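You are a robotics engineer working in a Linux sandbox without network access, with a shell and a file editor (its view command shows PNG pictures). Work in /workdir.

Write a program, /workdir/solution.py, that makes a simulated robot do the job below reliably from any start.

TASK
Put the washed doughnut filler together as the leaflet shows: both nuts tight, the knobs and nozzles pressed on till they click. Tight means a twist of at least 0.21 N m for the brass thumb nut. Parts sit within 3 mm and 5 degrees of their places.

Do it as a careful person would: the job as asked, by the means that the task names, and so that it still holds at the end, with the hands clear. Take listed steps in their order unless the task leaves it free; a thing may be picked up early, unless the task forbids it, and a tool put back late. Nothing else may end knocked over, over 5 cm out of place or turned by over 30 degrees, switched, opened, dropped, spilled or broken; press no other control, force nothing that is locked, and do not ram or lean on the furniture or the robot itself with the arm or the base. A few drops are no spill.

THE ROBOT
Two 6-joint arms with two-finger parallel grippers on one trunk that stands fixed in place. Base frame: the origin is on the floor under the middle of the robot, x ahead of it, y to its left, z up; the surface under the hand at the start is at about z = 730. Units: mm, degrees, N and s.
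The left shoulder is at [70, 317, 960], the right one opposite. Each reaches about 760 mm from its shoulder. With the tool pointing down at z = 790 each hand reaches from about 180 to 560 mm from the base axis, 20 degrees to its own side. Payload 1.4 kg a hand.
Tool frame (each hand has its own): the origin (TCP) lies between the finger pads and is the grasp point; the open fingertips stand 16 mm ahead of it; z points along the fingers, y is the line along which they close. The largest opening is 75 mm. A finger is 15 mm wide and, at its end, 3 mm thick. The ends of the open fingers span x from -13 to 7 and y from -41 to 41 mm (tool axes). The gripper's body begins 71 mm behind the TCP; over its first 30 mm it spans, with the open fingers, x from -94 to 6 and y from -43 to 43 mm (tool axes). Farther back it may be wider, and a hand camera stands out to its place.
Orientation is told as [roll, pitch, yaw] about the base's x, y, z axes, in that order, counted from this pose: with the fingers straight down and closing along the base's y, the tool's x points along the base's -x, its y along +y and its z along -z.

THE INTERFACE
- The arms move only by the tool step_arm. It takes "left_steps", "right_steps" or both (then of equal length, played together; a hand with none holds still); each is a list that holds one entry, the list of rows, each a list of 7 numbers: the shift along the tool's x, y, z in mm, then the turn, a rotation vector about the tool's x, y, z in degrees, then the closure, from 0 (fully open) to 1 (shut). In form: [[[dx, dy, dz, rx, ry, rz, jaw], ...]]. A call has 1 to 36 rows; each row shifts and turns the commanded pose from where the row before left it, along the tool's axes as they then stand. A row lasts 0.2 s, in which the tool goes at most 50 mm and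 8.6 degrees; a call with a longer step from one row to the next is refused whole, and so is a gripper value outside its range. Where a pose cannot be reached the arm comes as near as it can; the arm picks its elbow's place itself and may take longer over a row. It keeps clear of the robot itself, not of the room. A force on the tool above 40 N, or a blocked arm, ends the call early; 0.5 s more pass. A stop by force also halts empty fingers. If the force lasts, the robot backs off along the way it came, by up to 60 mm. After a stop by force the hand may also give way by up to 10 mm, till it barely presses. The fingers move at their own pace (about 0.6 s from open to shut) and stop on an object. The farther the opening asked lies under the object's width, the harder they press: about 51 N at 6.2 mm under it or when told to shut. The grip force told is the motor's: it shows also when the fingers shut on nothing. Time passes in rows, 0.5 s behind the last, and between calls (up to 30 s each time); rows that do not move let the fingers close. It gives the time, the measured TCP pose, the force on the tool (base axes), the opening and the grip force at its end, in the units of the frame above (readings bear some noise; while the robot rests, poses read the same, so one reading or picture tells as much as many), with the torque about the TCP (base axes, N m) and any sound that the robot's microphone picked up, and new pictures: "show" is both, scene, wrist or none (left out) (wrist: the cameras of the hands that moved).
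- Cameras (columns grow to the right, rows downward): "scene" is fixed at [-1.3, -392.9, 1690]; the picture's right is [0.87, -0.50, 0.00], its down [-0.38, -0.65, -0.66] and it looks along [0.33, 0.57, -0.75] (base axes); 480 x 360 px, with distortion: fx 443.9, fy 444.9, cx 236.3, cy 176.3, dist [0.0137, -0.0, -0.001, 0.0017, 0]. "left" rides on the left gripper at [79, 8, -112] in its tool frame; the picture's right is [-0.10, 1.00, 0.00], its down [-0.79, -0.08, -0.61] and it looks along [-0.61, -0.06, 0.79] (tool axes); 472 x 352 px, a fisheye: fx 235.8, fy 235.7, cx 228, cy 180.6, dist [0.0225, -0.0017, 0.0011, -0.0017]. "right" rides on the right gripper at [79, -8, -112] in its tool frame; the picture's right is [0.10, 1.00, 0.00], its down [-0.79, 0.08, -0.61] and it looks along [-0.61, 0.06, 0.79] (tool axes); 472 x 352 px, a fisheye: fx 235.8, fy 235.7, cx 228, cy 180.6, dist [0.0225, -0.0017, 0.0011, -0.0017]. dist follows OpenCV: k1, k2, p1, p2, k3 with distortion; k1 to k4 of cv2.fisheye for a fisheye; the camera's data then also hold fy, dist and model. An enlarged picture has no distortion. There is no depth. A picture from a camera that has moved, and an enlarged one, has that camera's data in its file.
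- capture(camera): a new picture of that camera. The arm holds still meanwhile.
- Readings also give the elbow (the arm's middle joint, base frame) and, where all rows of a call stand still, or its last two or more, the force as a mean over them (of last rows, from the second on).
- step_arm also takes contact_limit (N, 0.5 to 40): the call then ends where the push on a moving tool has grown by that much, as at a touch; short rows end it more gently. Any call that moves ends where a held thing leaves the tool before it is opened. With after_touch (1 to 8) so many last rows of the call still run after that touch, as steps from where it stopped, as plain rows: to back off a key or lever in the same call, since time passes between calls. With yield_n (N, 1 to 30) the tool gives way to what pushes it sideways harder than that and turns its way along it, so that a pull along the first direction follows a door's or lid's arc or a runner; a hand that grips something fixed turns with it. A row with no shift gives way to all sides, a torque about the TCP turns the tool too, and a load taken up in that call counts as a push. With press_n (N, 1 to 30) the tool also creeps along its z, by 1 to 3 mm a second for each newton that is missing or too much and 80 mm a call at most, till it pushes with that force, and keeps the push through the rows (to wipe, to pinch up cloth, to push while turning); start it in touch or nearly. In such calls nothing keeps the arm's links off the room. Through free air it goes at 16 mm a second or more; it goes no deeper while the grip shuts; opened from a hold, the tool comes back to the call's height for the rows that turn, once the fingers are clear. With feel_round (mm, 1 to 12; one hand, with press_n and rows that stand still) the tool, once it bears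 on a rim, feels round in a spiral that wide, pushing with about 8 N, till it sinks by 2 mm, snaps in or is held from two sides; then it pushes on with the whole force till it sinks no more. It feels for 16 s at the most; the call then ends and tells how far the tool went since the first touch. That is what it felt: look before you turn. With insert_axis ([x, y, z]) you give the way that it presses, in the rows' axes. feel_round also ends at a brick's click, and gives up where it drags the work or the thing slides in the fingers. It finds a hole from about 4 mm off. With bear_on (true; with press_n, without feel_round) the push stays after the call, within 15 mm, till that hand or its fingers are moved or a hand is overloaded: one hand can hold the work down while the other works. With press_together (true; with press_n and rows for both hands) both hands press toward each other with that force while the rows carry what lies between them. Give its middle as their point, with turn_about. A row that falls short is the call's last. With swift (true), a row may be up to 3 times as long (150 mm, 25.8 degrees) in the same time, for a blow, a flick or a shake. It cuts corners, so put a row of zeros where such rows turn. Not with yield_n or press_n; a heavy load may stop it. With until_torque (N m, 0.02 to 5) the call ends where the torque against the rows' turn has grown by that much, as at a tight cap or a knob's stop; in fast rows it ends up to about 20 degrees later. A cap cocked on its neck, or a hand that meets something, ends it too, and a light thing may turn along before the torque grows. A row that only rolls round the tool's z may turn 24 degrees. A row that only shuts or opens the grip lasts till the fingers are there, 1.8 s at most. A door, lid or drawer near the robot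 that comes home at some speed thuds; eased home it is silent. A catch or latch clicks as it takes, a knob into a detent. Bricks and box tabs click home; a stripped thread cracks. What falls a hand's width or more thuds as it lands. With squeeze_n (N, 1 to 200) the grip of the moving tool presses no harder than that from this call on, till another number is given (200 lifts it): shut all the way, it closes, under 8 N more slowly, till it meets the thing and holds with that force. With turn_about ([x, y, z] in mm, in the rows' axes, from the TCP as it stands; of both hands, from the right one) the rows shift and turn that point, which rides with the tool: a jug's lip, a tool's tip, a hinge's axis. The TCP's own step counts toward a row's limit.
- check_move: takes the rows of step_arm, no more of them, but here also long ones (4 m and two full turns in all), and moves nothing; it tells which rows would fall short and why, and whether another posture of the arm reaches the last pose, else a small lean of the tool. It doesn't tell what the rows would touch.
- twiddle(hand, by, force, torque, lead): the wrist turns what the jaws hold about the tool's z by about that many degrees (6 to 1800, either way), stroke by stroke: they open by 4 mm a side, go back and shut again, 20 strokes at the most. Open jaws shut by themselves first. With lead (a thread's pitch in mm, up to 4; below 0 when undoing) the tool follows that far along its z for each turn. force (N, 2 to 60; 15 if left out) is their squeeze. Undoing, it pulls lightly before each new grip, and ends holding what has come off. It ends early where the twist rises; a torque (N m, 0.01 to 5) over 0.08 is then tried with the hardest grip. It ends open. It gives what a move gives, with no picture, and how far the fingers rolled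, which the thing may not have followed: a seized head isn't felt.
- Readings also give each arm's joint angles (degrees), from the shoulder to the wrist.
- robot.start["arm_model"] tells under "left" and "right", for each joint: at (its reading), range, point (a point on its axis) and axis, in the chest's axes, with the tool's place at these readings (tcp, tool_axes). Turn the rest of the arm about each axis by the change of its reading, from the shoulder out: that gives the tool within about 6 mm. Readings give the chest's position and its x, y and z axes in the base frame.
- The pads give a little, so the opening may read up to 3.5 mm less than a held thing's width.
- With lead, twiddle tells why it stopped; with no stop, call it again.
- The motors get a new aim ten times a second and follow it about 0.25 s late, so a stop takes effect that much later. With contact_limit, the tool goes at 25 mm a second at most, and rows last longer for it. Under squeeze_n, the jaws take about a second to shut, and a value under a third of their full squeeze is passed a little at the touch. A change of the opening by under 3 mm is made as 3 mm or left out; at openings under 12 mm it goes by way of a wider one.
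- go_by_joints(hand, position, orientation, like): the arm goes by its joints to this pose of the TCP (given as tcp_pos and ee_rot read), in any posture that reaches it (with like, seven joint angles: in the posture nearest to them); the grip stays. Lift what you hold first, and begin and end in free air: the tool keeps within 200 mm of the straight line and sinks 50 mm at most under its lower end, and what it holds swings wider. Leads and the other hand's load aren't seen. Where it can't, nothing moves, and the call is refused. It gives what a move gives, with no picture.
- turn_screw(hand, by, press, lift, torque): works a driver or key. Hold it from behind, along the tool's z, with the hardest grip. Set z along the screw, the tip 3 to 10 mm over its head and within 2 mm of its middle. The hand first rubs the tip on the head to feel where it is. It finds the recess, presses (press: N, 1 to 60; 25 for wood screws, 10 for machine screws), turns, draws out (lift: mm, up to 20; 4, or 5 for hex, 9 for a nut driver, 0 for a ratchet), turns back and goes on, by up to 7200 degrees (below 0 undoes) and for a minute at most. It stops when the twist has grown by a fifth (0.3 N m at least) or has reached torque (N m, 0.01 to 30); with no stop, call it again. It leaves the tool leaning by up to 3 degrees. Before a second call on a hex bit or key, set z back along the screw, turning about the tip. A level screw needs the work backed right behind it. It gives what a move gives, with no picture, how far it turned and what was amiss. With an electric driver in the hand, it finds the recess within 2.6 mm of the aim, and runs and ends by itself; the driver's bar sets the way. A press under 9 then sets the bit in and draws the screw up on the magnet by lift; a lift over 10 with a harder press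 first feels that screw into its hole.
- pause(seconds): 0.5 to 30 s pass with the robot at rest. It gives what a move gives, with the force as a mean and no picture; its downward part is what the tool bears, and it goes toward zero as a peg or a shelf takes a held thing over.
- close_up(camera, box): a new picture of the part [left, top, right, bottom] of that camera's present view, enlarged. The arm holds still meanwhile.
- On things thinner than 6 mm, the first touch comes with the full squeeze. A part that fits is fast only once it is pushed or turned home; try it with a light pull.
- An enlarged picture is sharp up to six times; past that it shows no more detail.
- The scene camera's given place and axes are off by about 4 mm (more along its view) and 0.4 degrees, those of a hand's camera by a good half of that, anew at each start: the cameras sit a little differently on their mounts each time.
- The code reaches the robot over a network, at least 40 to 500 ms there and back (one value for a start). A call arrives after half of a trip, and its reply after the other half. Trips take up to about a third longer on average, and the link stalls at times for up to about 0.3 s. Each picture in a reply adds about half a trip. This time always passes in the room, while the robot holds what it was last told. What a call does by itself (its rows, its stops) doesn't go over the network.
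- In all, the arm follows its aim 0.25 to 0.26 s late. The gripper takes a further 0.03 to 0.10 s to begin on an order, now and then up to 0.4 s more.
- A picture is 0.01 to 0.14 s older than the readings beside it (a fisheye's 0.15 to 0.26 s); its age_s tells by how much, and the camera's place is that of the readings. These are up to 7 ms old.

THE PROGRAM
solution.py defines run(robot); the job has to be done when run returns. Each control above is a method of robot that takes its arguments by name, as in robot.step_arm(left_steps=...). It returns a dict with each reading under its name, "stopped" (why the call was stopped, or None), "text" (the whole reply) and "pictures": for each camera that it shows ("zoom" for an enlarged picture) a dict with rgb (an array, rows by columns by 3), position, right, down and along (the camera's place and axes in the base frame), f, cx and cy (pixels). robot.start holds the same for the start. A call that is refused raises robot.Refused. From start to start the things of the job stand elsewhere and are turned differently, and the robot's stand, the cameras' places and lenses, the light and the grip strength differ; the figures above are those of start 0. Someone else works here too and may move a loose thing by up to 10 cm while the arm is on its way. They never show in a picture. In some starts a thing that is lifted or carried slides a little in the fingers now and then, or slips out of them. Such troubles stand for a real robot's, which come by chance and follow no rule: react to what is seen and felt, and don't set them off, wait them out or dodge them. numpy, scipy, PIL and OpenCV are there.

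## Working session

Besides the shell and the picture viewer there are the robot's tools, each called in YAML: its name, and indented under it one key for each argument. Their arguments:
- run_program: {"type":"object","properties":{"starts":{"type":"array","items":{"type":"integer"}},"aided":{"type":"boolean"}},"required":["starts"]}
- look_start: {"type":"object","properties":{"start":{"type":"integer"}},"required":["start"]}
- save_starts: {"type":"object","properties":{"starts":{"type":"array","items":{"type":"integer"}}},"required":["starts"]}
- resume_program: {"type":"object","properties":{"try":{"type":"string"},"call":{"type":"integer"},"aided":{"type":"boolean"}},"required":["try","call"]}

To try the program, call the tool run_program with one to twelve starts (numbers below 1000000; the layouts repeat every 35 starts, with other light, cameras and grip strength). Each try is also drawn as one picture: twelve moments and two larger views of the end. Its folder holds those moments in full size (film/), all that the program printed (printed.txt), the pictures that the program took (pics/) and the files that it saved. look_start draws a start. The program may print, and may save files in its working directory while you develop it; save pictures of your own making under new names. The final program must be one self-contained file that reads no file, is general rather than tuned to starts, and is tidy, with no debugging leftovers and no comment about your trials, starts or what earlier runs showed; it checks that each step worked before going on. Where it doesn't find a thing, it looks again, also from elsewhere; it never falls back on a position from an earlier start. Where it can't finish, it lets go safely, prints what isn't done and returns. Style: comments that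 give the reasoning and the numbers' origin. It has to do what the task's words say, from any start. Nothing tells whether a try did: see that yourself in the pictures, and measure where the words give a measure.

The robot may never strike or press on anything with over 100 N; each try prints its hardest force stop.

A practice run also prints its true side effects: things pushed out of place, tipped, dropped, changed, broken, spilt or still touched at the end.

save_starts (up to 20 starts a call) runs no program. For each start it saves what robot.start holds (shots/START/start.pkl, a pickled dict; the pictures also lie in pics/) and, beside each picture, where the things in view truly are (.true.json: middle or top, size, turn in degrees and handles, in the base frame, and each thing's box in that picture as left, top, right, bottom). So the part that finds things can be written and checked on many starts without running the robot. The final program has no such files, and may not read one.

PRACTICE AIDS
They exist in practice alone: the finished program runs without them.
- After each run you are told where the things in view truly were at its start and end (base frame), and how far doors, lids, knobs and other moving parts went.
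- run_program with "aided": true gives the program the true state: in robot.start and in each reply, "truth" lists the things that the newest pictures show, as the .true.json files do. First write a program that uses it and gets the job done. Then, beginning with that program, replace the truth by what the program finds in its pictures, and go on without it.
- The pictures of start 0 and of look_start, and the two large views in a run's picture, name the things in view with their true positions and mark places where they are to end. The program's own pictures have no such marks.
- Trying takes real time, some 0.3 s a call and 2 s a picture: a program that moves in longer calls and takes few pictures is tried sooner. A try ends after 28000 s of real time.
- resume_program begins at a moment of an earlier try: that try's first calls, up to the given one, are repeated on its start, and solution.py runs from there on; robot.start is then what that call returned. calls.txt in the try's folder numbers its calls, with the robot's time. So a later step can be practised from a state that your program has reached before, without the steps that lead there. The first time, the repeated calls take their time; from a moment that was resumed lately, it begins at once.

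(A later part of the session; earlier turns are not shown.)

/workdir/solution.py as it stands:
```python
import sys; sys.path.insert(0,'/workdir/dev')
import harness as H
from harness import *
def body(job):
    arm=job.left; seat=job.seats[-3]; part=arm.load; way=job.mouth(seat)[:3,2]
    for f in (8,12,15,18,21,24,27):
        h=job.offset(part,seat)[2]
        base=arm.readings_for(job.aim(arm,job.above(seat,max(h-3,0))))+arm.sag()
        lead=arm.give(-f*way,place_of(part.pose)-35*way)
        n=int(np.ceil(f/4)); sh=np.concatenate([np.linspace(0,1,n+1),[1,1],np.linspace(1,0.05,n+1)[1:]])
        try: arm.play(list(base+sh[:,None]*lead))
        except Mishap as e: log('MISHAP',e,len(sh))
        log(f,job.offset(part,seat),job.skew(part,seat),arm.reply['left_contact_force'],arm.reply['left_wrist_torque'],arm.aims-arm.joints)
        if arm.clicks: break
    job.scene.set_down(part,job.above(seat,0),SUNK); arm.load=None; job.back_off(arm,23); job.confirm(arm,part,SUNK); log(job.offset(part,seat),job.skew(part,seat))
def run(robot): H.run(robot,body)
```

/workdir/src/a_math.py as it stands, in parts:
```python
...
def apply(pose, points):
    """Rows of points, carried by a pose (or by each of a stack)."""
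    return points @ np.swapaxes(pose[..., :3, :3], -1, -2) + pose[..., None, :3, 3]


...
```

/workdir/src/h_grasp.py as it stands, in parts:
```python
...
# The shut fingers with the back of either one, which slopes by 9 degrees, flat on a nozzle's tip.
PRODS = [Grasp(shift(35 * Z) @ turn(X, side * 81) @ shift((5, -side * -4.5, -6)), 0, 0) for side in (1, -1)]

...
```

```bash
cd /workdir && cat src/g_search.py src/i_bench.py
```

```text
# ---------------------------------------------------------------------------------------------
# Finding things: outlines are tried all over the bench, and the best few are fitted.
# ---------------------------------------------------------------------------------------------
def visible_outline(group, eye, most):
    """Up to `most` edge samples that a group of (shape, pose) shows to the eye."""
    points, tangents = (np.concatenate(a) for a in zip(*[shape.outline(pose, eye) for shape, pose in group]))
    seen = np.flatnonzero(in_sight([s for shape, pose in group for s in shape.solids_at(pose)], points, eye))
    seen = seen[np.linspace(0, len(seen) - 1, min(most, len(seen))).astype(int)]
    return points[seen], tangents[seen]


def peaks(scores, places, count, apart):
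    """The indices of the best scores whose places are at least `apart` from each other."""
    scores, found = scores.copy(), []
    while len(found) < count and len(scores) and scores.max() > 0:
        found.append(np.argmax(scores))
        scores[norm(places - places[found[-1]]) < apart] = 0
    return found


def find_fixture(scene, views, frames, xs, ys, share=0.37):
    """Look for the body, a tray (with what it holds) or the leaflet, within these ranges."""
    for view in views:
        view.pose = view.camera.pose
    places = lattice(np.arange(*xs, 6), np.arange(*ys, 6), [BENCH])
    places = places[np.any([view.shows(places) for view in views], 0)]
    if not len(places):
        return
    middle, yaws, votes = places.mean(0), np.arange(-24, 25, 4), []
    for yaw in yaws:
        frames[0].local = shift(middle) @ turn(Z, yaw)
        group = [(frame.shape, frame.pose) for frame in frames]
        sums, counts = np.sum([view.votes(*visible_outline(group, view.eye, 160), places - middle, 3)
                               for view in views], 0)
        votes.append(sums / np.maximum(160, counts.max()))
    votes, before, results = np.array(votes), scene.save(), []
    for i in peaks(votes.max(0) - 0.15, places, 3, 12):
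        pose = shift(places[i]) @ turn(Z, yaws[votes[:, i].argmax()])
        scene.reset(frames[0], None, pose, (30, 30, 0.2, 0.05, 0.05, 6))
        tally = scene.fit(scene.things + frames, views, 8, 4)
        matched, expected = sum(tally[frame] for frame in frames)
        note("fixture", frames[0].pose, votes[:, i].max(), matched, expected)
        # A true match finds about half of its edges, a false one under a third.
        if matched > share * expected and expected > 0.3 * sum(len(frame.shape.edges) for frame in frames):
            results.append((matched, scene.save()))
        scene.restore(before)
    if results:
        scene.restore(max(results, key=lambda result: result[0])[1])
        scene.things += frames
    for view in views:
        view.pose = view.camera.pose


def floor_at(solids, places):
    """The height of what a part would rest on at these places: the highest level top."""
    floor = np.full(len(places), BENCH)
    for frame, half, is_round in solids:
        if not is_round and frame[2, 2] > 0.99 and half[2] < 100:
            over = (np.abs((places - place_of(frame)) @ frame[:3, :2]) < half[:2]).all(1)
            floor[over] = np.maximum(floor[over], frame[2, 3] + half[2])
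    return floor


def attitudes_of(kind):
    """The ways a part may lie, as (turn, whether it leans on something)."""
    ways = []
    for rest in kind.rests:
        upright = kind.is_round and abs(rest[2, 2]) > 0.5
        ways += [(turn(Z, yaw) @ rest, False) for yaw in ([0] if upright else np.arange(0, 180, 15))]
    if kind.is_round and kind is not BALL:
        ways += [(turn(Z, yaw) @ turn(Y, tilt), True)
                 for tilt, step in ((25, 45), (63, 24)) for yaw in range(0, 360, step)]
    return ways


def guesses(kind, views, solids, places):
    """For each place, the level and the leaning pose that the views support best, with scores."""
    floor = floor_at(solids, places)
    middles = np.column_stack([places[:, :2], floor + kind.size.min() / 2 + 0.3 * np.ptp(kind.size)])
    room = gap(solids, middles, 12)
    seen = np.array([(room > 0.3 * kind.size.min()) & view.shows(middles) & (norm(middles - view.eye) < 620)
                     for view in views])
    for row, view in zip(seen, views):
        row[row] = in_sight(solids, middles[row], view.eye)
    tints, busy = (np.sum(seen * values, 0) / np.maximum(seen.sum(0), 1) for values in (
        [view.tint(middles, kind.colour) for view in views], [view.busy(middles) for view in views]))
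    wanted = (tints > (0.15 if (kind.colour == GREY).all() else 0.35)) & (busy > 0.04)
    raised = [solid for solid in solids if solid[1].max() < 400]
    by_a_prop = np.abs(gap(raised, places + 8 * Z)) < 0.4 * kind.size.max()
    scores, poses = np.zeros((2, len(places))), shift([places, places])
    tiles = (places[:, :2] // 80) @ [1000, 1]
    for tile in np.unique(tiles[wanted]):
        cells = np.flatnonzero(wanted & (tiles == tile))
        middle = middles[cells].mean(0)
        merit = [row[cells].mean() / norm(view.eye - middle) ** 2 for row, view in zip(seen, views)]
        chosen = [i for i in np.argsort(merit)[-4:] if merit[i]]
        for attitude, leans in attitudes_of(kind):
            if leans and not by_a_prop[cells].any():
                continue
            spots = np.column_stack([places[cells, :2], floor[cells] + kind.height(attitude)])
            if leans:   # its low end is then on the bench
                spots[:, 2] = BENCH + kind.height(attitude)
            total = np.zeros((2, len(cells)))
            for i in chosen:
                outline = visible_outline([(kind.shape, shift(middle) @ attitude)], views[i].eye, 40)
                total += views[i].votes(*outline, spots - middle, 2) * seen[i, cells]
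            score, row = total[0] / (total[1] + 20) * (by_a_prop[cells] | (not leans)), int(leans)
            better = score > scores[row, cells]
            scores[row, cells[better]], poses[row, cells[better]] = score[better], shift(spots[better]) @ attitude
    return scores, poses


def likeness(scene, part, views):
    """How well the views bear out a part, from 0 to 1: by its edges, and by its colour.

    Print and patterns match any outline in part, so what matches as well beside it counts less.
    """
    others, skin = scene.solids([part]), apply(part.pose, part.shape.skin)
    matched, expected, tints = 0, 8, [[0.0]]
    for view in views:
        mask = scene.samples(view, [part], others + part.shape.solids_at(part.pose))[0]
        if mask.any():
            pixels, along, across = view.lines(*(a[mask] for a in part.shape.outline(part.pose, view.eye)))
            doubt = np.hypot(1.1, 0.45 * view.focal[0] / norm(view.eye - place_of(part.pose)))
            here, *beside = (view.edges_near((pixels + 5 * doubt * way[:2], along, across),
                                             np.full(len(pixels), doubt))[1] for way in (0 * X, *circle(5)))
            fresh = view.fresh[view.cell(pixels)]
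            matched, expected = matched + (here - 0.8 * np.mean(beside, 0)) @ fresh, expected + fresh.sum()
        tints.append(view.tint(skin[view.shows(skin) & in_sight(others, skin, view.eye)], part.kind.colour))
    return matched / expected * min(1, 0.2 + 1.5 * np.concatenate(tints).mean())


PLAIN = 0.17   # seen from close by, a part has a likeness of 0.25 or more, and an empty place under 0.1


def can_rest(part, solids):
    """Whether a part is outside all solids and, if it is not level, has something to lean on."""
    hull = apply(part.pose, part.shape.hull)
    gaps, tilt = gap(solids, hull), angle(part.pose[:3, 2], Z)
    leans = part.kind is not BALL and abs((tilt + 45) % 90 - 45) > 10
    return -5 < gaps.min() < 6 and (not leans or gaps[hull[:, 2] > hull[:, 2].min() + 7].min() < 6)


# Doubts about a part: in a holder, somehow in a hole, lying level, or leaning on something.
SEATED, SUNK = (0.7, 0.7, 0.3, 0.5, 0.5, 0.5), (1.5, 1.5, 3, 3, 3, 2)
LEVEL, LEANING = (3, 3, 1, 1, 1, 8), (4, 4, 4, 10, 10, 10)


def settle(scene, part, pose, doubt, views, widest=3):
    """Fit a part from a guess at how it lies. Gives its likeness."""
    solids, middle = scene.solids([part]), place_of(pose)
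    views = sorted((view for view in views if view.shows(middle)),
                   key=lambda view: norm(view.eye - middle) + 300 * (not in_sight(solids, middle, view.eye)))[:5]
    scene.set_down(part, pose, doubt)
    scene.fit([part], views, 6, widest)
    return likeness(scene, part, views) * (doubt is SUNK or can_rest(part, solids))


def find_part(scene, part, views, places, tries):
    """Where such a part may lie, as (likeness, pose, doubt)."""
    scores, poses = guesses(part.kind, views, scene.solids([part]), places)
    apart, found = 0.7 * part.kind.size.min(), []
    for i in peaks(scores.max(0) - 0.1, places, tries, apart):
        near = np.flatnonzero(norm(places - places[i]) < apart)
        for row, doubt, credit in (0, LEVEL, 1), (1, LEANING, 0.85):   # a free fit flatters
            j = near[scores[row, near].argmax()]
            if scores[row, j] > 0.6 * scores[:, i].max():
                for pose in [poses[row, j], poses[row, j] @ turn(X, 180)][:len(part.kind.rests)]:
                    found.append((credit * settle(scene, part, pose, doubt, views), part.pose, doubt))
    return found


# ---------------------------------------------------------------------------------------------
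# Looking round the bench
# ---------------------------------------------------------------------------------------------
def tool_at(arm, azimuth, radius, height, tilt, yaw=0.0):
    """A pose told round the arm's shoulder: tilt leans the fingertips away from it."""
    place = shift(np.stack(np.broadcast_arrays(radius, 0, height), -1))
    return shift(arm.shoulder * [1, 1, 0]) @ turn(Z, azimuth) @ place @ turn(Y, -tilt) @ turn(Z, yaw) @ DOWN


class Bench:
    """What is known of the bench, and the ways of finding out more."""

    def __init__(self, robot):
        self.scene = scene = Scene()
        self.left, self.right = (Arm(robot, scene, side) for side in ("left", "right"))
        self.body = scene.anchor
        self.deep_tray, self.flat_tray, self.leaflet, self.room = (
            scene.add(None, np.eye(4), [0] * 6, shape) for shape in (DEEP_TRAY, FLAT_TRAY, LEAFLET, ROOM))
        self.parts = [self.new_part(kind) for kind in [BALL] * 3 + [NUT] * 2 + [BARREL] * 3]
        self.trays = (self.deep_tray, DEEP_TRAY_HOLDS), (self.flat_tray, FLAT_TRAY_HOLDS)
        for tray, holds in self.trays:
            self.parts += [self.new_part(kind, tray, local) for kind, local in holds]
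        self.views = []

    def new_part(self, kind, parent=None, local=np.eye(4)):
        part = self.scene.add(parent, local, SEATED, kind.shape)
        part.kind, part.lie = kind, LEVEL
        return part

    def picture(self, arm, points=None):
        """A view from the arm's camera: the whole of it, or enlarged round these points."""
        if points is None:
            picture = arm.robot.capture(camera=arm.side)["pictures"][arm.side]
        else:
            arm.lens.pose = arm.camera.pose
            pixels = arm.lens.project(points)
            half = np.clip(np.ptp(pixels, axis=0).max() / 2 + 15, 50, 150)
            middle = np.clip((pixels.min(0) + pixels.max(0)) / 2, half + 1, [471 - half, 351 - half])
            box = [int(v) for v in (*(middle - half), *(middle + half))]
            picture = arm.robot.close_up(camera=arm.side, box=box)["pictures"]["zoom"]
        if arm.white is None:   # the first picture, over the bench, shows how the camera sits on the hand
            view = View(picture, arm.camera, arm.blinds(True))
            self.scene.fit(arm.fingers, [view], 8, 10, self.scene.first_guess(arm.fingers, view))
            arm.white = view.white
        return View(picture, arm.camera, arm.blinds(), arm.white)

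    def look(self, arm, points=None, without=()):
        """Take a picture and correct the scene by it. Gives the view."""
        scene, view = self.scene, self.picture(arm, points)
        things = [thing for thing in scene.things if thing is not self.leaflet and thing not in without]
        before = scene.save()
        guess = scene.first_guess([thing for thing in things if thing is not arm.load], view) if points is None else None
        matched, expected = sum(scene.fit(things, [view], 6, 4 if points is None else 7, guess).values())
        note("look", arm, view, things, matched, expected)
        if matched < 0.25 * expected:   # a true match finds half of the edges or more
            scene.restore(before)
            view.pose = arm.camera.pose
        return view

    def keep(self, view):
        """Keep a view for searching."""
        self.views.append(self.scene.kept(view, self.scene.things))

    def find_fixtures(self):
        """Look down from high up, to the front and to either side, till all four are found."""
        scene, arm = self.scene, self.left
        wanted = [(self.body, (280, 540), (120, 380)), (self.deep_tray, (180, 480), (400, 640)),
                  (self.flat_tray, (240, 560), (-200, 80))]
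        for azimuth, radius, tilt in ((25, 320, 0), (0, 320, 0), (-30, 320, 0), (-30, 380, 18), (-5, 380, 18),
                                      (30, 380, 18), (15, 280, 0), (-15, 280, 0), (40, 340, 8), (-40, 340, 8)):
            arm.follow([joints_of(tool_at(arm, azimuth, radius, 990, tilt), arm.shoulder)], 38)
            view, was_lost = self.look(arm), self.body not in scene.things
            for fixture, xs, ys in wanted:
                if fixture not in scene.things:
                    held = [part for part in self.parts if part.parent is fixture]
                    find_fixture(scene, [view], [fixture] + held, xs, ys)
            if self.body not in scene.things:
                continue
            if was_lost:
                scene.reset(self.room, self.body, np.eye(4), (5, 1, 0.3, 0, 0, 0.7))
                scene.things.append(self.room)
            self.keep(view)
            if len(self.views) >= 3 and all(fixture in scene.things for fixture, _, _ in wanted):
                x, y, _ = apply(self.body.pose, 230 * X[None])[0]    # the leaflet stands behind the filler
                find_fixture(scene, self.views, [self.leaflet], (x - 60, x + 60), (y - 140, y + 140), 0.28)
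            if self.leaflet in scene.things:
                self.views = [scene.kept(view, scene.things) for view in self.views]
                return
        raise Mishap("the filler, its trays or its leaflet are not to be seen")

    def vantages(self, arm):
        """Tool poses to look from, well clear of what is known and above anything that is not."""
        poses = tool_at(arm, *lattice(range(-60, 81, 14), (220, 300, 370, 440), (860, 920, 980),
                                      (-12, 8, 28), (-75, 0, 75)).T)
        joints = arm.readings_for(poses)
        clear = arm.gaps(np.nan_to_num(joints), 75, self.scene.solids()).min(1) > 19
        return poses[clear & (arm.spare(joints) > 3)]

    def sights(self, arm, cameras, points):
        """How well each camera pose shows each point: 1 from 250 mm, less from farther off."""
        solids = self.scene.solids([part for part in self.parts if part.kind is BALL])
        merit = np.zeros((len(cameras), len(points)))
        for row, arm.lens.pose in zip(merit, cameras):
            row[:] = arm.lens.shows(points) * (250 / norm(points - arm.lens.eye).clip(250)) ** 2
        if len(points) < len(cameras):
            return merit * np.transpose([in_sight(solids, place_of(cameras), point) for point in points])
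        return merit * [in_sight(solids, points, place_of(camera)) for camera in cameras]

    def places(self, step, middle=None, radius=np.inf):
        """A lattice of places on the bench, as far as the arms reach."""
        places = apply(self.body.pose, lattice(np.arange(-220, 290, step), np.arange(-440, 520, step), [0]))
        return places if middle is None else places[norm((places - middle)[:, :2]) < radius]

    def scan(self, places, most):
        """Take the views that add most to what the kept ones show of these places."""
        arm, solids = self.left, self.scene.solids()
        points = np.column_stack([places[:, :2], floor_at(solids, places) + 12])
        points = points[gap(solids, points, 12) > 8]
        poses = self.vantages(arm)
        poses = poses[np.random.default_rng(len(self.views)).permutation(len(poses))[:200]]
        merits = self.sights(arm, poses @ arm.camera.local, points).clip(max=0.6)
        need = 1.2 - self.sights(arm, np.reshape([view.pose for view in self.views], (-1, 4, 4)), points).clip(max=0.6).sum(0)
        chosen = []
        while len(chosen) < most:
            gains = (merits * need.clip(0) ** 2).sum(1)
            gains[chosen] = 0
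            if gains.max() < 0.003 * len(points):
                break
            chosen.append(np.argmax(gains))
            need -= merits[chosen[-1]]
        note("scan", len(points), len(chosen), (need > 0.6).mean(), (need > 1.1).mean())
        joints = list(arm.readings_for(poses[chosen])) if chosen else []
        while joints:
            nearest = joints.pop(np.argmin(norm((joints - arm.joints) * [2, 2, 2, 1, 1, 0.7])))
            arm.travel(arm.chain(nearest)[-1])
            self.keep(self.look(arm))

    def inspect(self, part, guesses):
        """Go close, and keep the guess (pose, doubt) that an enlarged view bears out, if any."""
        scene, middle = self.scene, place_of(guesses[0][0])
        arm = self.left
        poses = self.vantages(arm)
        cameras = poses @ arm.camera.local
        around = middle + 0.5 * part.kind.size.min() * np.array([X, -X, Y, -Y, Z])
        slant = angle(place_of(cameras) - middle, Z)
        merit = self.sights(arm, cameras, around).mean(1) * np.exp(-((slant - 35) / 50) ** 2)
        merit *= np.exp(-(angle(cameras[:, :3, 2], middle - place_of(cameras)) / 60) ** 2)
        arm.travel(poses[np.argmax(merit - norm(place_of(poses) - place_of(arm.hand.pose)) / 3000)])
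        wide = self.look(arm)
        close = self.picture(arm, middle + 0.6 * part.kind.size.max() * np.vstack([np.eye(3), -np.eye(3)]))
        views = [scene.kept(view, scene.things) for view in (wide, close)]
        results = []
        for pose, doubt in guesses:
            settle(scene, part, pose, doubt, self.views[-12:] + views[:1])
            score = settle(scene, part, part.pose, doubt, views[1:], 6)
            results.append((score * (0.85 if doubt is LEANING else 1), part.pose, doubt))
        score, pose, doubt = max(results, key=lambda result: result[0])
        note("inspect", part, [r[0] for r in results], pose, views[1])
        self.views.append(views[0])
        if score > PLAIN:
            scene.set_down(part, pose, doubt)
            part.lie = doubt
        return score > PLAIN

    def holders(self, kind):
        """The poses of the trays' empty holders for such a part."""
        poses = [tray.pose @ local for tray, holds in self.trays for held, local in holds if held is kind]
        return [pose for pose in poses if gap(self.scene.solids(), place_of(pose)) > 0]

    def search(self, parts, places, holes):
        """Search the kept views for these parts, all of one kind, and inspect what turns up."""
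        scene = self.scene
        found = [(settle(scene, parts[0], pose, SUNK, self.views), parts[0].pose, SUNK) for pose in holes]
        found += find_part(scene, parts[0], self.views, places, len(parts) + 4)
        found.sort(key=lambda item: -item[0])
        for _ in range(len(parts) + 3):
            if not parts or not found or found[0][0] < 0.08:
                break
            near = [norm(place_of(pose) - place_of(found[0][1])) < 0.8 * parts[0].kind.size.min() for _, pose, _ in found]
            if self.inspect(parts[0], [item[1:] for item, is_near in zip(found, near) if is_near][:4]):
                scene.things.append(parts.pop(0))
                self.views = [scene.kept(view, scene.things[-1:]) for view in self.views]
            found = [item for item, is_near in zip(found, near) if not is_near]

    def lost(self, kind):
        return [part for part in self.parts if part.kind is kind and part not in self.scene.things]

    def find_parts(self, kinds, middle=None, radius=np.inf, holes=()):
        """Look for the parts of these kinds whose place is not known, also in the given holes."""
        self.scan(self.places(25, middle, radius), 12)
        for view in self.views:
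            view.pose = view.camera.pose
        for kind in kinds:
            if self.lost(kind):
                self.search(self.lost(kind), self.places(4, middle, radius), [*holes, *self.holders(kind)])
```

```bash
cd /workdir && cat src/j_hands.py
```

```text
# ---------------------------------------------------------------------------------------------
# Taking parts and putting them in their places
# ---------------------------------------------------------------------------------------------
IN_HAND = (2, 0.3, 2, 0.5, 3, 0.5)   # between the pads a part may slide and pitch, but little else


class Seat:
    """A place for a part, in the body's frame, with z as the way out.

    The part goes in by `depth`, is slid on with up to `force`, and is let go `short` of its place.
    A resting place is a seat without any of these, where the part may lie any way up.
    """

    def __init__(self, kind, local, depth=0.0, force=0.0, short=0.0, attitude=np.eye(4)):
        self.kind, self.local, self.attitude = kind, local, attitude
        self.depth, self.force, self.short = depth, force, short
        self.part, self.needs_click = None, kind in (KNOB, NOZZLE)


class Hands(Bench):
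    def mouth(self, seat):
        return self.body.pose @ seat.local

    def above(self, seat, height, off=(0, 0)):
        """The pose of a part at a height over its seat."""
        return self.mouth(seat) @ shift((*off, height)) @ seat.attitude

    def offset(self, part, seat):
        """Where a part is, counted from its seat."""
        return place_of(inverse(self.mouth(seat)) @ part.pose)

    def skew(self, part, seat):
        goal = self.above(seat, 0)
        return norm(turn_of(inverse(self.spun_like(part, goal)) @ part.pose))

    def is_in(self, part, seat):
        """Whether a part has gone into its seat, if not all the way."""
        *off, height = self.offset(part, seat)
        return seat.force and norm(off) < 4 and height < seat.depth - 3 and self.skew(part, seat) < 8

    @staticmethod
    def spun_like(part, goal):
        """Of all poses that look like the goal, the one that the part comes to by the least turn."""
        pose = part.pose
        if part.kind is BALL:
            wanted = pose.copy()
        elif part.kind.is_round:
            wanted = swing(pose[:3, 2], goal[:3, 2]) @ pose
        else:
            wanted = min(goal @ part.kind.spins, key=lambda spun: norm(turn_of(inverse(spun) @ pose)))
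        wanted[:3, 3] = place_of(goal)
        return wanted

    def aim(self, arm, goal):
        """The tool pose that brings the held part to a pose."""
        return self.spun_like(arm.load, goal) @ inverse(arm.load.local)

    def seat_efforts(self, arm, part, seat, grasps, wanted=True):
        way_out = (seat.depth - seat.short + 12) * self.mouth(seat)[:3, 2]
        return efforts(arm, part.kind, grasps, self.above(seat, seat.short), way_out, self.scene.solids([part]), wanted)

    def refit(self, part, doubt, views, starts):
        """Fit a part from each of these poses in its parent, and keep the likeliest. Gives its likeness."""
        scene, results = self.scene, []
        before = scene.save()
        for local in starts:
            scene.reset(part, part.parent, local, doubt)
            samples = scene.fit([part], views, 6, 5)[part][1]
            # The first start is the expected pose: another has to match some five samples more.
            results.append((likeness(scene, part, views), (0.02 + 5 / (samples + 1)) * (not results), scene.save()))
            scene.restore(before)
        score, _, state = max(results, key=lambda result: result[0] + result[1])
        scene.restore(state)
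        for view in views:
            view.pose = view.camera.pose
        note("refit", part, [r[0] for r in results], views[-1])
        return score

    def confirm(self, arm, part, doubt):
        """Look at a part from where the hand is, and fit it anew. If it is not there, it is lost."""
        scene, pose = self.scene, part.pose
        around = apply(pose, 1.2 * part.shape.hull)
        views = [self.look(arm, without=[part]), self.look(arm, around, [part])]
        scene.set_down(part, part.pose, doubt)
        steps = [0 * X, *(4 * (circle(4) if doubt is not SUNK else np.array([Z, -Z]) @ part.local[:3, :3].T))]
        if self.refit(part, doubt, views, shift(steps) @ part.local) < PLAIN:
            scene.lose(part)
            raise Mishap(f"the {part.kind.name} is not where it was")

    def pick(self, arm, part, grasp, tool, doubt):
        """Go to a part, see just where it is, and grip it."""
        arm.grip(grasp.opening)
        arm.travel(tool @ shift(-BACK_OFF * Z))
        self.confirm(arm, part, doubt)
        spins = part.pose @ part.kind.spins @ grasp.pose
        planned, tool = tool, spins[np.argmin(norm(turn_of(inverse(spins) @ tool)))]
        room = arm.gaps(arm.readings_for(tool), grasp.opening, self.scene.solids([part])).min()
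        note("pick", part, tool, twist_between(planned, tool, place_of(tool)), room)
        if room < -1:
            raise Mishap(f"the {part.kind.name} lies otherwise than it seemed")
        arm.settle(tool @ shift(-25 * Z), 3)
        try:
            arm.settle(tool, 1.3)
            arm.grip(0)
            note("gripped", arm.opening, grasp.width)
            if not -min(5, 0.6 * grasp.width) < arm.opening - grasp.width < 2.5:
                raise Mishap(f"the fingers missed the {part.kind.name}")
        except Mishap:
            self.back_off(arm, max(grasp.opening, arm.opening + 8))
            raise
        arm.load, part.grasp, part.gripped = part, grasp, arm.opening
        self.scene.reset(part, arm.hand, inverse(grasp.pose), IN_HAND)

    def back_off(self, arm, opening):
        """End any push, open the fingers, and draw them back."""
        arm.steer([arm.joints + arm.sag()], 10, 0)
        arm.grip(opening)
        arm.glide(arm.hand.pose @ shift(-BACK_OFF * Z))

    def look_close(self, arm, seat, slides=()):
        """An enlarged look at the held part and its seat. The part may have slid by these twists."""
        part = arm.load
        poses = np.array([part.pose, self.above(seat, seat.depth / 2)])
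        view = self.look(arm, apply(poses, part.shape.hull).reshape(-1, 3), [part])
        return self.refit(part, IN_HAND, [view], nudge(part.local, np.array([[0] * 6, *slides], float), 8 * Z))

    def bring(self, arm, seat):
        """Carry the held part to just before its seat, and see how it lies in the fingers."""
        part = arm.load
        costs, tools = self.seat_efforts(arm, part, seat, [part.grasp])
        if not np.isfinite(costs[0]):
            raise Mishap(f"the {part.kind.name} cannot be brought there as it is held")
        arm.travel(shift((seat.depth - seat.short + 16) * self.mouth(seat)[:3, 2]) @ tools[0])
        self.look(arm, without=[part])
        slides = [sign * np.array(twist) for sign in (1, -1) for twist in
                  ((4, 0, 0, 0, 0, 0), (0, 0, 4, 0, 0, 0), (0, 0, 8, 0, 0, 0), (0, 0, 0, 0, 8, 0))]
        self.look_close(arm, seat, slides)
        arm.glide(self.aim(arm, self.above(seat, seat.depth + 7)), 8)
        self.look_close(arm, seat, slides[:2] + slides[4:6])
        goal = self.aim(arm, self.above(seat, seat.short))
        room = arm.gaps(arm.readings_for(goal), arm.opening, self.scene.solids([part])).min()
        note("inhand", twist_between(inverse(part.grasp.pose), part.local, place_of(part.local)), room)
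        if room < -1.5:
            raise Mishap(f"the {part.kind.name} has slid too far in the fingers")

    def lean(self, arm, tool, force, point, pace):
        """Send the tool to a pose, and have it push on from there with a force at a point."""
        goal, onward = arm.readings_for(np.array([tool, shift(4 * unit(force)) @ tool]))
        arm.steer([goal + arm.sag() + (3 * (onward - goal)).clip(-FRICTION, FRICTION) + arm.give(force, point)], pace)

    def push(self, arm, seat, height, force, pace=4, off=(0, 0)):
        """Push the held part toward a height over its seat. Gives the height that it gets to."""
        inward = -self.mouth(seat)[:3, 2]
        tip = place_of(arm.load.pose) + seat.kind.size[2] / 2 * inward
        self.lean(arm, self.aim(arm, self.above(seat, height, off)), force * inward, tip, pace)
        return self.offset(arm.load, seat)[2]

    def enter(self, arm, seat):
        """Tap the held part lightly on its seat's mouth, at and round the aim, till it goes in."""
        for count, off in enumerate([0 * X] * 2 + [*(1.3 * circle(4)), 0 * X, *(2.4 * circle(6))]):
            if count in (2, 6):
                self.look_close(arm, seat)
            arm.settle(self.aim(arm, self.above(seat, seat.depth + 2.5, off[:2])), 0.8, 3)
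            hover = self.offset(arm.load, seat)
            height = self.push(arm, seat, seat.depth - 4, 1.5, off=off[:2])
            note("tap", off, hover, self.offset(arm.load, seat), arm.reply["left_contact_force"])
            if height < seat.depth - 3.5:
                return
            arm.glide(self.aim(arm, self.above(seat, seat.depth + 6)))
        raise Mishap(f"the {seat.kind.name} does not go in")

    def slide(self, arm, seat):
        """Push the held part on, harder whenever it stops, up to the seat's force."""
        force, height = 2, self.offset(arm.load, seat)[2]
        while True:
            before, height = height, self.push(arm, seat, max(height - 10, min(height, seat.short) - 1), force, 6)
            note("slide", force, self.offset(arm.load, seat), self.skew(arm.load, seat), arm.reply["left_contact_force"])
            if before - height < 3 or height < -3:
                if force >= seat.force:
                    return
                force = min(force + 4, seat.force)

    def click(self, arm, seat, point):
        """Thrust at a part that the hand bears on, till it clicks. That takes some 15 N."""
        clicks = arm.clicks
        for force in 13, 17, 21:
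            if arm.clicks == clicks:
                arm.thrust(-force * self.mouth(seat)[:3, 2], point)
                note("thrust", force, arm.clicks - clicks, arm.hand.pose)
        seat.needs_click = arm.clicks == clicks

    def prod(self, arm, part, seat):
        """Click a nozzle home with the flat back of a finger, where a grip has no room to do it."""
        inward, pose = -self.mouth(seat)[:3, 2], self.above(seat, self.offset(part, seat)[2])
        costs, tools = efforts(arm, part.kind, PRODS, pose, -12 * inward, self.scene.solids([part]))
        if not np.isfinite(costs.min()):
            raise Mishap("there is no room to push the nozzle")
        tool, tip = tools[costs.argmin()], place_of(pose) - part.kind.size[2] / 2 * inward
        note("prod", costs, tool)
        arm.grip(0, 20)
        arm.travel(shift(-12 * inward) @ tool @ shift(-25 * Z))
        self.look(arm)
        arm.settle(shift(-6 * inward) @ tool, 2)
        try:
            self.lean(arm, tool, 3 * inward, tip, 6)
            touch = twist_between(tool, arm.hand.pose, tip)[:3]
            note("touch", touch)
            if touch @ inward > 9:
                raise Mishap("the finger missed the nozzle")
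            self.click(arm, seat, tip)
        finally:
            arm.glide(shift(-12 * inward) @ tool)
            arm.glide(shift(-12 * inward) @ tool @ shift(-25 * Z))

    def put(self, arm, seat):
        """Put the held part in a seat and let go of it."""
        part = arm.load
        if not self.is_in(part, seat):
            self.bring(arm, seat)
            if seat.force:
                self.enter(arm, seat)
        if seat.force:
            self.slide(arm, seat)
            if part.kind is KNOB and seat.needs_click:
                self.click(arm, seat, place_of(part.pose))
        else:
            arm.settle(self.aim(arm, self.above(seat, seat.short or 2.5)), 1.5)
            if not seat.short:   # till the bench takes its weight
                self.push(arm, seat, -0.5, part.kind.weight + 0.3)
        self.scene.set_down(part, self.above(seat, seat.short * (part.kind is not BALL)), SUNK)
        arm.load, part.lie = None, LEVEL
        self.back_off(arm, part.grasp.opening)
```

```bash
cd /workdir && cat src/k_job.py; cat dev/harness.py dev/res.py lg tmp/sol_dev.py; cat runs/027_start4/solution.py
```

```text
# ---------------------------------------------------------------------------------------------
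# The job
# ---------------------------------------------------------------------------------------------
PITCH = 1.25          # of the studs' M8 thread
NUT_START = 150.8     # a nut's middle where its thread meets the stud's
NUT_TIGHT = 143.0     # and where it stands on the plate


def leaflet_seats():
    """The leaflet's steps, in its order. Heights are those of the parts' middles."""
    def row(kind, ys, z, *numbers):
        return [Seat(kind, shift((0, y, z)), *numbers) for y in ys]
    # The fingers do not fit into a valve seat, so a ball is let go at its mouth. A nozzle holds
    # on by itself 5 mm before its click, which is as near as the hand may come to the plate.
    return (row(BALL, ROW, 56, 34, 0, 26) + row(BARREL, ROW, 97, 8, 5) + row(PLATE, [0], 129, 29, 6)
            + row(NUT, STUDS, NUT_START, 8, 3) + row(PISTON, ROW, 130.3, 64, 10) + row(BAR, [0], 172.2, 24, 6)
            + row(KNOB, ROW, 191, 11.5, 2)
            + [Seat(NOZZLE, shift((-71.5, y, 50.6)) @ turn(Y, -90), 16.5, 6, 5) for y in ROW])


class Job(Hands):
    def __init__(self, robot):
        super().__init__(robot)
        self.seats = leaflet_seats()
        self.nuts = [seat for seat in self.seats if seat.kind is NUT]
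        self.chance = np.random.default_rng(0)

    def park(self, arm):
        """Hold an empty hand high up and to its own side."""
        side = np.sign(arm.shoulder[1])
        arm.travel(arm.chain(joints_of(tool_at(arm, 25 * side, 260, 1000, 0), arm.shoulder))[-1])

    def prepare(self):
        self.left.relax()
        self.right.relax()
        self.park(self.right)
        self.find_fixtures()
        for _ in range(2):
            if any(self.lost(kind) for kind in KINDS):
                self.find_parts(KINDS)

    # ----- Choosing what to take, and how
    def loose(self, kind):
        placed = [seat.part for seat in self.seats]
        return [part for part in self.parts if part.kind is kind and part in self.scene.things and part not in placed]

    def resting_places(self, part):
        """The empty cradles, and the clearest spots of the bench with each way the part can lie."""
        kind, to_body = part.kind, inverse(self.body.pose)
        solids = self.scene.solids([part]) + STAND.solids
        raised = [solid for solid in solids if place_of(solid[0])[2] > BENCH]
        poses = self.holders(kind) if kind is NOZZLE else []
        places = apply(self.body.pose, lattice(range(-130, 200, 15), range(-420, 430, 15), [0]))
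        room = gap(raised, places + 10 * Z, 150) - np.abs(norm((places - self.left.shoulder)[:, :2]) - 340) / 3
        yaws = turn(Z, np.arange(0, 360 if kind.is_round else 180, 30))
        for i in peaks(room + 30, places, 4, 100):
            for rest in kind.rests[:3 if kind.is_round else 1]:
                for yaw in yaws[:1] if kind.is_round and abs(rest[2, 2]) > 0.5 else yaws:
                    poses.append(shift(places[i] + kind.height(rest) * Z) @ yaw @ rest)
                    if gap(raised, apply(poses[-1], kind.shape.hull)).min() < 12:
                        poses.pop()
        return [Seat(kind, shift(place_of(local)), attitude=shift(-place_of(local)) @ local)
                for local in (to_body @ pose for pose in poses)]

    def plan(self, seat, whim):
        """The cheapest first move that brings a part to the seat: (arm, part, grasp, tool, where to).

        A whim adds chance to the costs, so that a step that went wrong is tried another way.
        """
        grasps = grasps_of(seat.kind)
        extra = np.array([grasp.cost for grasp in grasps]) + whim * self.chance.random(len(grasps))
        plans = []
        for arm, staged in (self.left, False), (self.left, True), (self.right, True):
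            for part in self.loose(seat.kind):
                solids = self.scene.solids([part])
                taking, tools = efforts(arm, part.kind, grasps, part.pose, 35 * Z, solids)
                taking += extra + whim * self.chance.random()
                seating = self.seat_efforts(self.left, part, seat, grasps, staged | np.isfinite(taking))[0]
                if self.is_in(part, seat):    # it only needs pressing home
                    taking -= 20
                for place in self.resting_places(part) if staged and np.isfinite(taking).any() else [seat]:
                    first, then = taking + seating, 0
                    if place is not seat:
                        first = taking + self.seat_efforts(arm, part, place, grasps, np.isfinite(taking))[0]
                        wanted = np.isfinite(seating) & np.isfinite(first).any()
                        then = 4 + (extra + seating + self.seat_efforts(self.left, part, place, grasps, wanted)[0]).min()
                        then += 3 * (self.above(place, 0)[2, 3] < BENCH + 15 and part.kind is NOZZLE)   # it may roll
                    best = first.argmin()
                    plans.append((first[best] + then, arm, part, grasps[best], tools[best], place))
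            cost, *plan = min(plans, key=lambda plan: plan[0])
            note("plan", arm.side, staged, cost, plan[1], plan[2].pose, self.above(plan[4], 0))
            if cost < (np.inf if staged else 14):
                return plan
        raise Mishap(f"no {seat.kind.name} can be taken as it lies")

    def find_again(self, seat):
        """Look afresh for what has gone astray: near where it was last, then all over the bench."""
        for part in self.lost(seat.kind):
            last = None if part.parent is None else place_of(part.pose)
            self.views = []
            for radius in (140, np.inf) if last is not None else (np.inf,):
                if part not in self.scene.things:
                    self.find_parts([seat.kind], last, radius, [self.above(seat, 0)] if seat.force else [])

    # ----- One step of the leaflet
    def transfer(self, seat, whim):
        """Bring a part to a seat, if need be by way of a resting place. Gives the part."""
        for _ in range(3):
            arm, part, grasp, tool, place = self.plan(seat, whim)
            if arm is self.right:
                self.park(self.left)
            self.pick(arm, part, grasp, tool, SUNK if self.is_in(part, seat) else part.lie)
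            if not self.is_in(part, place):
                arm.glide(shift(35 * Z) @ arm.hand.pose)
            self.put(arm, place)
            if place is seat:
                return part
            self.confirm(arm, part, LEVEL)
            if arm is self.right:
                self.park(arm)
        raise Mishap(f"the {seat.kind.name} does not come to lie as needed")

    def fill(self, seat, whim):
        """One part of one step of the leaflet."""
        self.find_again(seat)
        if not self.loose(seat.kind):
            raise Mishap(f"no {seat.kind.name} is to be seen")
        half_on = [part for part in self.loose(seat.kind) if part.kind is NOZZLE and self.is_in(part, seat)]
        part = half_on[0] if half_on else self.transfer(seat, whim)
        if part.kind is NOZZLE and seat.needs_click:
            self.confirm(self.left, part, SUNK)
            note("half on", self.offset(part, seat), self.skew(part, seat))
            if not self.is_in(part, seat):
                raise Mishap("the nozzle is not on its spigot")
            self.prod(self.left, part, seat)
            if not seat.needs_click:
                self.scene.set_down(part, self.above(seat, 0), SUNK)
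        self.check(seat, part)

    def check(self, seat, part):
        """Look at a part that has just been put in its seat, and take it as done if it sits well."""
        arm, scene = self.left, self.scene
        if part.kind is BALL:   # it shows only as a red spot at the bottom of its seat
            self.look(arm)
            top = place_of(part.pose) + 8 * Z + 3 * circle(8)
            redness = self.picture(arm, top).tint(top, RED).mean()
            note("ball", redness)
            if redness < 0.3:
                scene.lose(part)
                raise Mishap("the ball is not in its seat")
        else:
            self.confirm(arm, part, SUNK)
            note("placed", self.offset(part, seat), self.skew(part, seat))
            *off, height = self.offset(part, seat)
            if norm(off) > 3 or height > 2.8 or self.skew(part, seat) > 5:
                raise Mishap(f"the {part.kind.name} does not sit right")
            if seat.needs_click:
                raise Mishap(f"the {part.kind.name} has not clicked")
        scene.set_down(part, self.above(seat, 0), (0.4, 0.4, 0.4, 0.3, 0.3, 0.3))
        seat.part = part

    def clear_hand(self, arm, seat):
        """After a mishap: draw out what the hand still holds, and put it down somewhere."""
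        part = arm.load
        if part and norm(self.offset(part, seat)[:2]) < 15:
            arm.glide(self.aim(arm, self.above(seat, max(seat.depth + 16, self.offset(part, seat)[2]))))
        if part:
            part.grasp = Grasp(inverse(part.local), part.grasp.width, part.grasp.opening)
            places = self.resting_places(part)
            self.put(arm, min(places, key=lambda place: self.seat_efforts(arm, part, place, [part.grasp])[0][0]))

    # ----- The nuts
    def over_nut(self, seat, rolls, heights):
        """Tool poses in line with a nut's stud, rolled clockwise. The pads then span the nut's rim."""
        mouth = self.mouth(seat)
        facing = np.degrees(np.arctan2(*(place_of(mouth) - self.left.shoulder)[1::-1])) - turn_of(mouth)[2]
        return mouth @ shift(np.multiply.outer(np.add(heights, 12), Z)) @ turn(Z, facing - rolls) @ DOWN @ shift(2 * X)

    def half_turns(self, seat, most, twist=None):
        """Turn a nut down by half turns: lightly, or with the hardest grip till it takes a twist."""
        arm, nut, rolls = self.left, seat.part, np.linspace(-90, 90, 19)
        arm.grip(42)
        arm.travel(self.over_nut(seat, -90, self.offset(nut, seat)[2] + 25))
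        self.look(arm)
        self.look(arm, apply(nut.pose, nut.shape.hull))
        try:
            for count in range(most):
                height = self.offset(nut, seat)[2]
                if count:
                    arm.follow(arm.readings_for(self.over_nut(seat, rolls[::-1], height)), 100, swift=True)
                arm.settle(self.over_nut(seat, -90, height), 1.3, 2)
                arm.grip(0, 200 if twist else 12)
                if not 23 < arm.opening < 31:
                    raise Mishap("the fingers missed the nut")
                lowest = NUT_TIGHT - NUT_START
                aims = arm.readings_for(self.over_nut(seat, rolls, np.maximum(height - (rolls + 90) / 360 * PITCH, lowest)))
                aims += arm.sag() + arm.give(-1.5 * Z, place_of(nut.pose))    # a light push starts the thread
                if not twist:
                    arm.steer(aims, 100, swift=True, until_torque=0.25)
                elif self.twist(aims, twist):
                    return
                self.scene.set_down(nut, self.above(seat, max(height - PITCH / 2, lowest)), (0.3, 0.3, 0.1, 0.3, 0.3, 0))
                arm.grip(42)
            if twist:
                raise Mishap("the nut does not get tight")
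        finally:
            self.back_off(arm, 42)

    def twist(self, aims, wanted):
        """Roll the gripped nut through these aims in small steps, till it takes the wanted twist."""
        arm, at, felt = self.left, 0.0, 0.0
        while at < len(aims) - 1:
            at = min(at + (1.2 if felt < 0.15 else 0.6), len(aims) - 1)    # 12 or 6 degrees
            arm.steer([np.array([np.interp(at, range(len(aims)), angles) for angles in aims.T])], 20)
            # The last joint's spring tells the twist, less 0.9 degrees of friction; so does its motor.
            felt = (STIFFNESS[5] * (arm.joints[5] - arm.aims[5] - 0.9) + arm.reply["left_wrist_torque"][2]) / 2
            note("twist", at, felt, arm.aims[5] - arm.joints[5], arm.reply["left_wrist_torque"][2], arm.opening)
            if felt > wanted:
                return True

    def steps(self):
        """The steps of the job in order, as (what it is, its seat, what to call with a whim)."""
        for seat in self.seats:
            yield f"put on a {seat.kind.name}", seat, functools.partial(self.fill, seat)
            if seat is self.nuts[-1]:
                # One nut alone would lever the plate up, so both are first run down to 1 mm over it.
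                for nut in self.nuts:
                    yield "run a nut down", nut, lambda whim, nut=nut: self.half_turns(nut, round(
                        (self.offset(nut.part, nut)[2] + NUT_START - NUT_TIGHT - 1) / (PITCH / 2)))
                # 0.21 N m are asked; the grip turns over the nut's corners at about 0.5.
                for nut, twist in zip(self.nuts + self.nuts[:1], (0.2, 0.36, 0.36)):
                    yield "tighten a nut", nut, lambda whim, nut=nut, twist=twist: self.half_turns(nut, 14, twist)

    def persist(self, seat, action, tries=6):
        """Do a step, and again another way as long as it goes wrong."""
        for count in range(tries):
            try:
                for arm in self.left, self.right:
                    self.clear_hand(arm, seat)
                return action(2.0 * count)
            except Mishap as mishap:
                note("MISHAP", mishap)
                if count == tries - 1:
                    raise
"""Runs the sources with logging and checkpoints; resumes from a checkpoint when the robot starts mid-way."""
import os; os.environ['OMP_NUM_THREADS']='1'; os.environ['OPENBLAS_NUM_THREADS']='1'
import sys,glob,pickle,time,traceback,json,shutil
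import numpy as np, cv2
cv2.setNumThreads(1)
np.set_printoptions(precision=2,suppress=True,linewidth=200)
T0=time.time()
def P(v,k): return v
for f in sorted(glob.glob('/workdir/src/*.py')): exec(compile(open(f).read(),f,'exec'))
G=dict(globals())
IDS={id(v):('g',k) for k,v in G.items() if isinstance(v,(Shape,Kind)) or k in('LEVEL','LEANING','SEATED','SUNK')}
for k,v in G.items():
    if isinstance(v,Kind): IDS[id(v.shape)]=('s',k)
S=type('S',(),dict(robot=None,job=None,n=0,f=None,pics=0,t=0))
class Pk(pickle.Pickler):
    def persistent_id(s,o):
        if isinstance(o,Rob): return ('r',0)
        if isinstance(o,Grasp):
            for k,v in G.items():
                if isinstance(v,Kind) and any(o is g for g in grasps_of(v)): return ('gr',(k,list(grasps_of(v)).index(o)))
        return IDS.get(id(o))
class Up(pickle.Unpickler):
    def persistent_load(s,p): return S.robot if p[0]=='r' else G[p[1]] if p[0]=='g' else grasps_of(G[p[1][0]])[p[1][1]] if p[0]=='gr' else G[p[1]].shape
class Replay:
    """Gives back a run's replies in order, whatever is asked."""
    Refused=KeyError
    def __init__(s,d): s.f=open(d+'/log.pkl','rb'); s.start=s.next()[2]
    def next(s):
        n,k,r=pickle.load(s.f)
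        for p in r['pictures'].values(): p['rgb']=cv2.imdecode(p['rgb'],1)
        return n,k,r
    def __getattr__(s,n):
        def f(**k):
            m,_,r=s.next(); assert m==n,(m,n); return r
        return f
def replay(d,ck=None):
    """A job on a replayed run, from its start or from a checkpoint of that same run."""
    d=glob.glob('/workdir/runs/'+d)[0]; rp=Replay(d); S.robot=Rob(rp); S.n=0
    if ck is None: S.job=Job(S.robot); return S.job
    job=restore(d+'/ck_%s.pkl'%ck); first=int(open(d+'/dev.log').readline().split()[0]) if rp.start.get('time_s',1)>0 else 0
    for _ in range(S.n-first): pickle.load(rp.f)
    return job
class Rob:
    def __init__(s,r):
        s.r=r; s.start=r.start; s.Refused=r.Refused; s.f=None if isinstance(r,Replay) else open('log.pkl','wb'); s.dump('start',{},r.start)
    def dump(s,n,k,r):
        if not s.f: return
        r=dict(r); r['pictures']={c:{**p,'rgb':cv2.imencode('.png',p['rgb'])[1]} for c,p in r.get('pictures',{}).items()}
        pickle.dump((n,k,r),s.f); s.f.flush()
    def __getattr__(s,n):
        def f(**k):
            r=getattr(s.r,n)(**k); s.dump(n,k,r); S.n+=1; S.t=r.get('time_s',S.t)
            o={a:b for a,b in k.items() if not a.endswith('_steps') and a not in('camera','box','squeeze_n','position','orientation','hand','swift','until_torque')}
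            if o or r.get('stopped'): log('  call',n,o,'STOP' if r.get('stopped') else '',r.get('stopped') or '',extra(r))
            elif n=='step_arm' and extra(r).split(' F=')[0].strip(' |'): log('  call',n,extra(r))
            return r
        return f
def extra(r):
    skip=('time_s','left_','right_','chest','left joints','right joints','stopped')
    h='left'
    return ' | '.join(l for l in r['text'].split('\n') if not l.startswith(skip))+(' F=%s T=%s w=%s'%(r.get(h+'_mean force',r.get(h+'_contact_force')),r.get(h+'_wrist_torque'),r.get(h+'_grip_width')) if 'time_s' in r else '')
def log(*a):
    if S.f: print('%4d %4.0f %3.0f %4.0f'%(S.n,S.t,time.process_time(),time.time()-T0),*a,file=S.f,flush=True)
    else: print(*a)
def overlay(view,scene,things,sc=2,im=None,col=(0,255,0)):
    if im is None:
        im=cv2.resize(view.image,None,fx=sc,fy=sc,interpolation=cv2.INTER_CUBIC); m=cv2.resize(view.clear,None,fx=sc,fy=sc,interpolation=0)==0; im[m]=im[m]*.8+[0,0,30]
    if not things: return im
    sol=scene.solids(things)+[s for t in things for s in t.shape.solids_at(t.pose)]
    for t,m in zip(things,scene.samples(view,things,sol)):
        if not m.any(): continue
        p,tg=(a[m] for a in t.shape.outline(t.pose,view.eye)); u,al,ac=view.lines(p,tg)
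        for a,b in zip(u,al):
            q=(a+.5)*sc-.5; cv2.line(im,tuple(np.round((q-1.2*b)*16).astype(int)),tuple(np.round((q+1.2*b)*16).astype(int)),col,1,cv2.LINE_AA,4)
    return im
def fmt(x):
    if isinstance(x,Frame): return '%s%s'%(x.kind.name if hasattr(x,'kind') else 'frame',fmt(x.pose))
    if isinstance(x,np.ndarray) and x.shape==(4,4): return '(%.1f,%.1f,%.1f|z %.2f,%.2f,%.2f|x %.2f,%.2f,%.2f)'%(*place_of(x),*x[:3,2],*x[:3,0])
    if isinstance(x,(float,np.floating)): return '%.2f'%x
    if isinstance(x,(list,tuple)): return '['+' '.join(fmt(y) for y in x)+']'
    if isinstance(x,(dict,View)): return ''
    return str(x)
def snap(view,things,tag=''):
    if not S.f: return
    os.makedirs('ov',exist_ok=True)
    cv2.imwrite('ov/%04d%s.jpg'%(S.n,tag),overlay(view,S.job.scene,things,1.5)[...,::-1],[1,88])
def note(what,*a):
    if what=='look':
        arm,view,things,m,e=a; snap(view,things); log('  look',arm.side[0],'f%d'%view.focal[0],'%.2f of %d'%(m/(e+1e-9),e)); return
    if what=='inspect':
        snap(a[-1],[Frame(None,a[2],None,a[0].shape)],'i'); log(what,a[0].kind.name,fmt(a[1]),fmt(a[2])); return
    if what=='refit':
        snap(a[-1],[a[0]],'r'); log('  refit',fmt(a[0]),fmt(a[1])); return
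    if what=='view': snap(a[0],a[1],'v'); return
    log(what,*[fmt(x) for x in a])
def checkpoint(job,name):
    for v in job.views: v.maps={}
    views=job.views
    if name!='prepared': job.views=[]
    with open('ck_%s.pkl'%name,'wb') as f: Pk(f).dump((S.n,job))
    job.views=views
    r=job.left.reply
    json.dump([S.n,S.t,r['left_tcp_pos']],open('ck_%s.json'%name,'w'))
    log('CHECKPOINT',name,'call',S.n)
def restore(path):
    S.n,job=Up(open(path,'rb')).load(); S.job=job; return job
def run(robot,body):
    S.robot=robot=Rob(robot); S.f=open('dev.log','w'); job=None
    if robot.start.get('time_s',1)>0:
        want=json.load(open('/workdir/dev/resume.json')); start=os.getcwd().split('start')[-1].split('_')[0]
        job=restore(want[start]); log('resumed',want[start])
    try:
        if job is None:
            job=S.job=Job(robot); job.prepare(); checkpoint(job,'prepared')
        body(job)
    except Exception:
        log(traceback.format_exc()); print(traceback.format_exc()[-400:])
import sys,json,glob,os
# res.py run checkpoint : point the harness at a checkpoint; prints the call number
d=glob.glob('/workdir/runs/'+sys.argv[1])[0]; p='/workdir/dev/resume.json'
c=json.load(open(p)) if os.path.exists(p) else {}
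c[d.split('start')[-1].split('_')[0]]=d+'/ck_%s.pkl'%sys.argv[2]; json.dump(c,open(p,'w'))
print(os.path.basename(d),'call',json.load(open(d+'/ck_%s.json'%sys.argv[2]))[0])
#!/bin/bash
# lg RUN [start] : the log without the routine lines
grep -v -e go_by -e settle -e '  look' runs/$(printf %03d $((10#$1)))_start${2:-*}/dev.log | cut -c1-${W:-190}
import sys; sys.path.insert(0,'/workdir/dev')
import harness as H
from harness import *
def body(job):
    for i,(name,seat,action) in enumerate(job.steps()):
        if i<getattr(job,'done',0): continue
        log('STEP',i,name); job.persist(seat,action); job.done=i+1
        checkpoint(job,'s%02d'%i)
    job.park(job.left); log('ALL DONE'); print('all done')
def run(robot): H.run(robot,body)
import sys; sys.path.insert(0,'/workdir/dev')
import harness as H
from harness import *
H.G['TRUNK']=STAND
def upgrade(job):
    job.scene.things=[t for t in job.scene.things if t.slot]
    old=job.seats; job.seats=leaflet_seats(); job.nuts=[s for s in job.seats if s.kind is NUT]; job.chance=np.random.default_rng(0)
    job.trays=(job.deep_tray, DEEP_TRAY_HOLDS), (job.flat_tray, FLAT_TRAY_HOLDS)
    for a in job.left,job.right: a.clicks=0
    for p in job.parts: p.lie=LEVEL
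    for o,s in zip(old,job.seats):
        s.part=o.part
        if s.part: job.scene.set_down(s.part,job.above(s,-7.8 if s.kind is NUT else 0),(.4,.4,.4,.3,.3,.3))
    job.done=21
def body(job):
    if not hasattr(job,'done'): upgrade(job)
    for i,(name,seat,action) in enumerate(job.steps()):
        if i<getattr(job,'done',0): continue
        log('STEP',i,name); job.persist(seat,action,2); job.done=i+1
        checkpoint(job,'s%02d'%i)
    job.park(job.left); log('ALL DONE'); print('all done')
def run(robot): H.run(robot,body)
```

```bash
cd /workdir && sed -i 's/turn(X, side \* 81) @ shift((5, -side \* -4.5, -6))/turn(X, side * 99) @ shift((5, side * 4.5, -6))/' src/h_grasp.py && cat > tmp/t6.py <<'E'
import sys; sys.path.insert(0,'/workdir/dev')
from harness import *
for g,s in zip(PRODS,(1,-1)):
    print(apply(g.pose,np.array([(-5,-s*4.5,6),(-5,-s*2.8,16),(-5,-s*6.7,-7),(-5,s*4.5,6),(0,0,-100)])))
E
python tmp/t6.py && cp runs/027_start4/solution.py solution.py && python dev/res.py 023_start4 s15
```

```text
[[  0.     0.    35.  ]
 [  0.   -10.14  35.11]
 [  0.    13.18  34.86]
 [  0.    -1.41  43.89]
 [  5.   103.99  56.03]]
[[   0.      0.     35.  ]
 [   0.     10.14   35.11]
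 [   0.    -13.18   34.86]
 [   0.      1.41   43.89]
 [   5.   -103.99   56.03]]
023_start4 call 634
```

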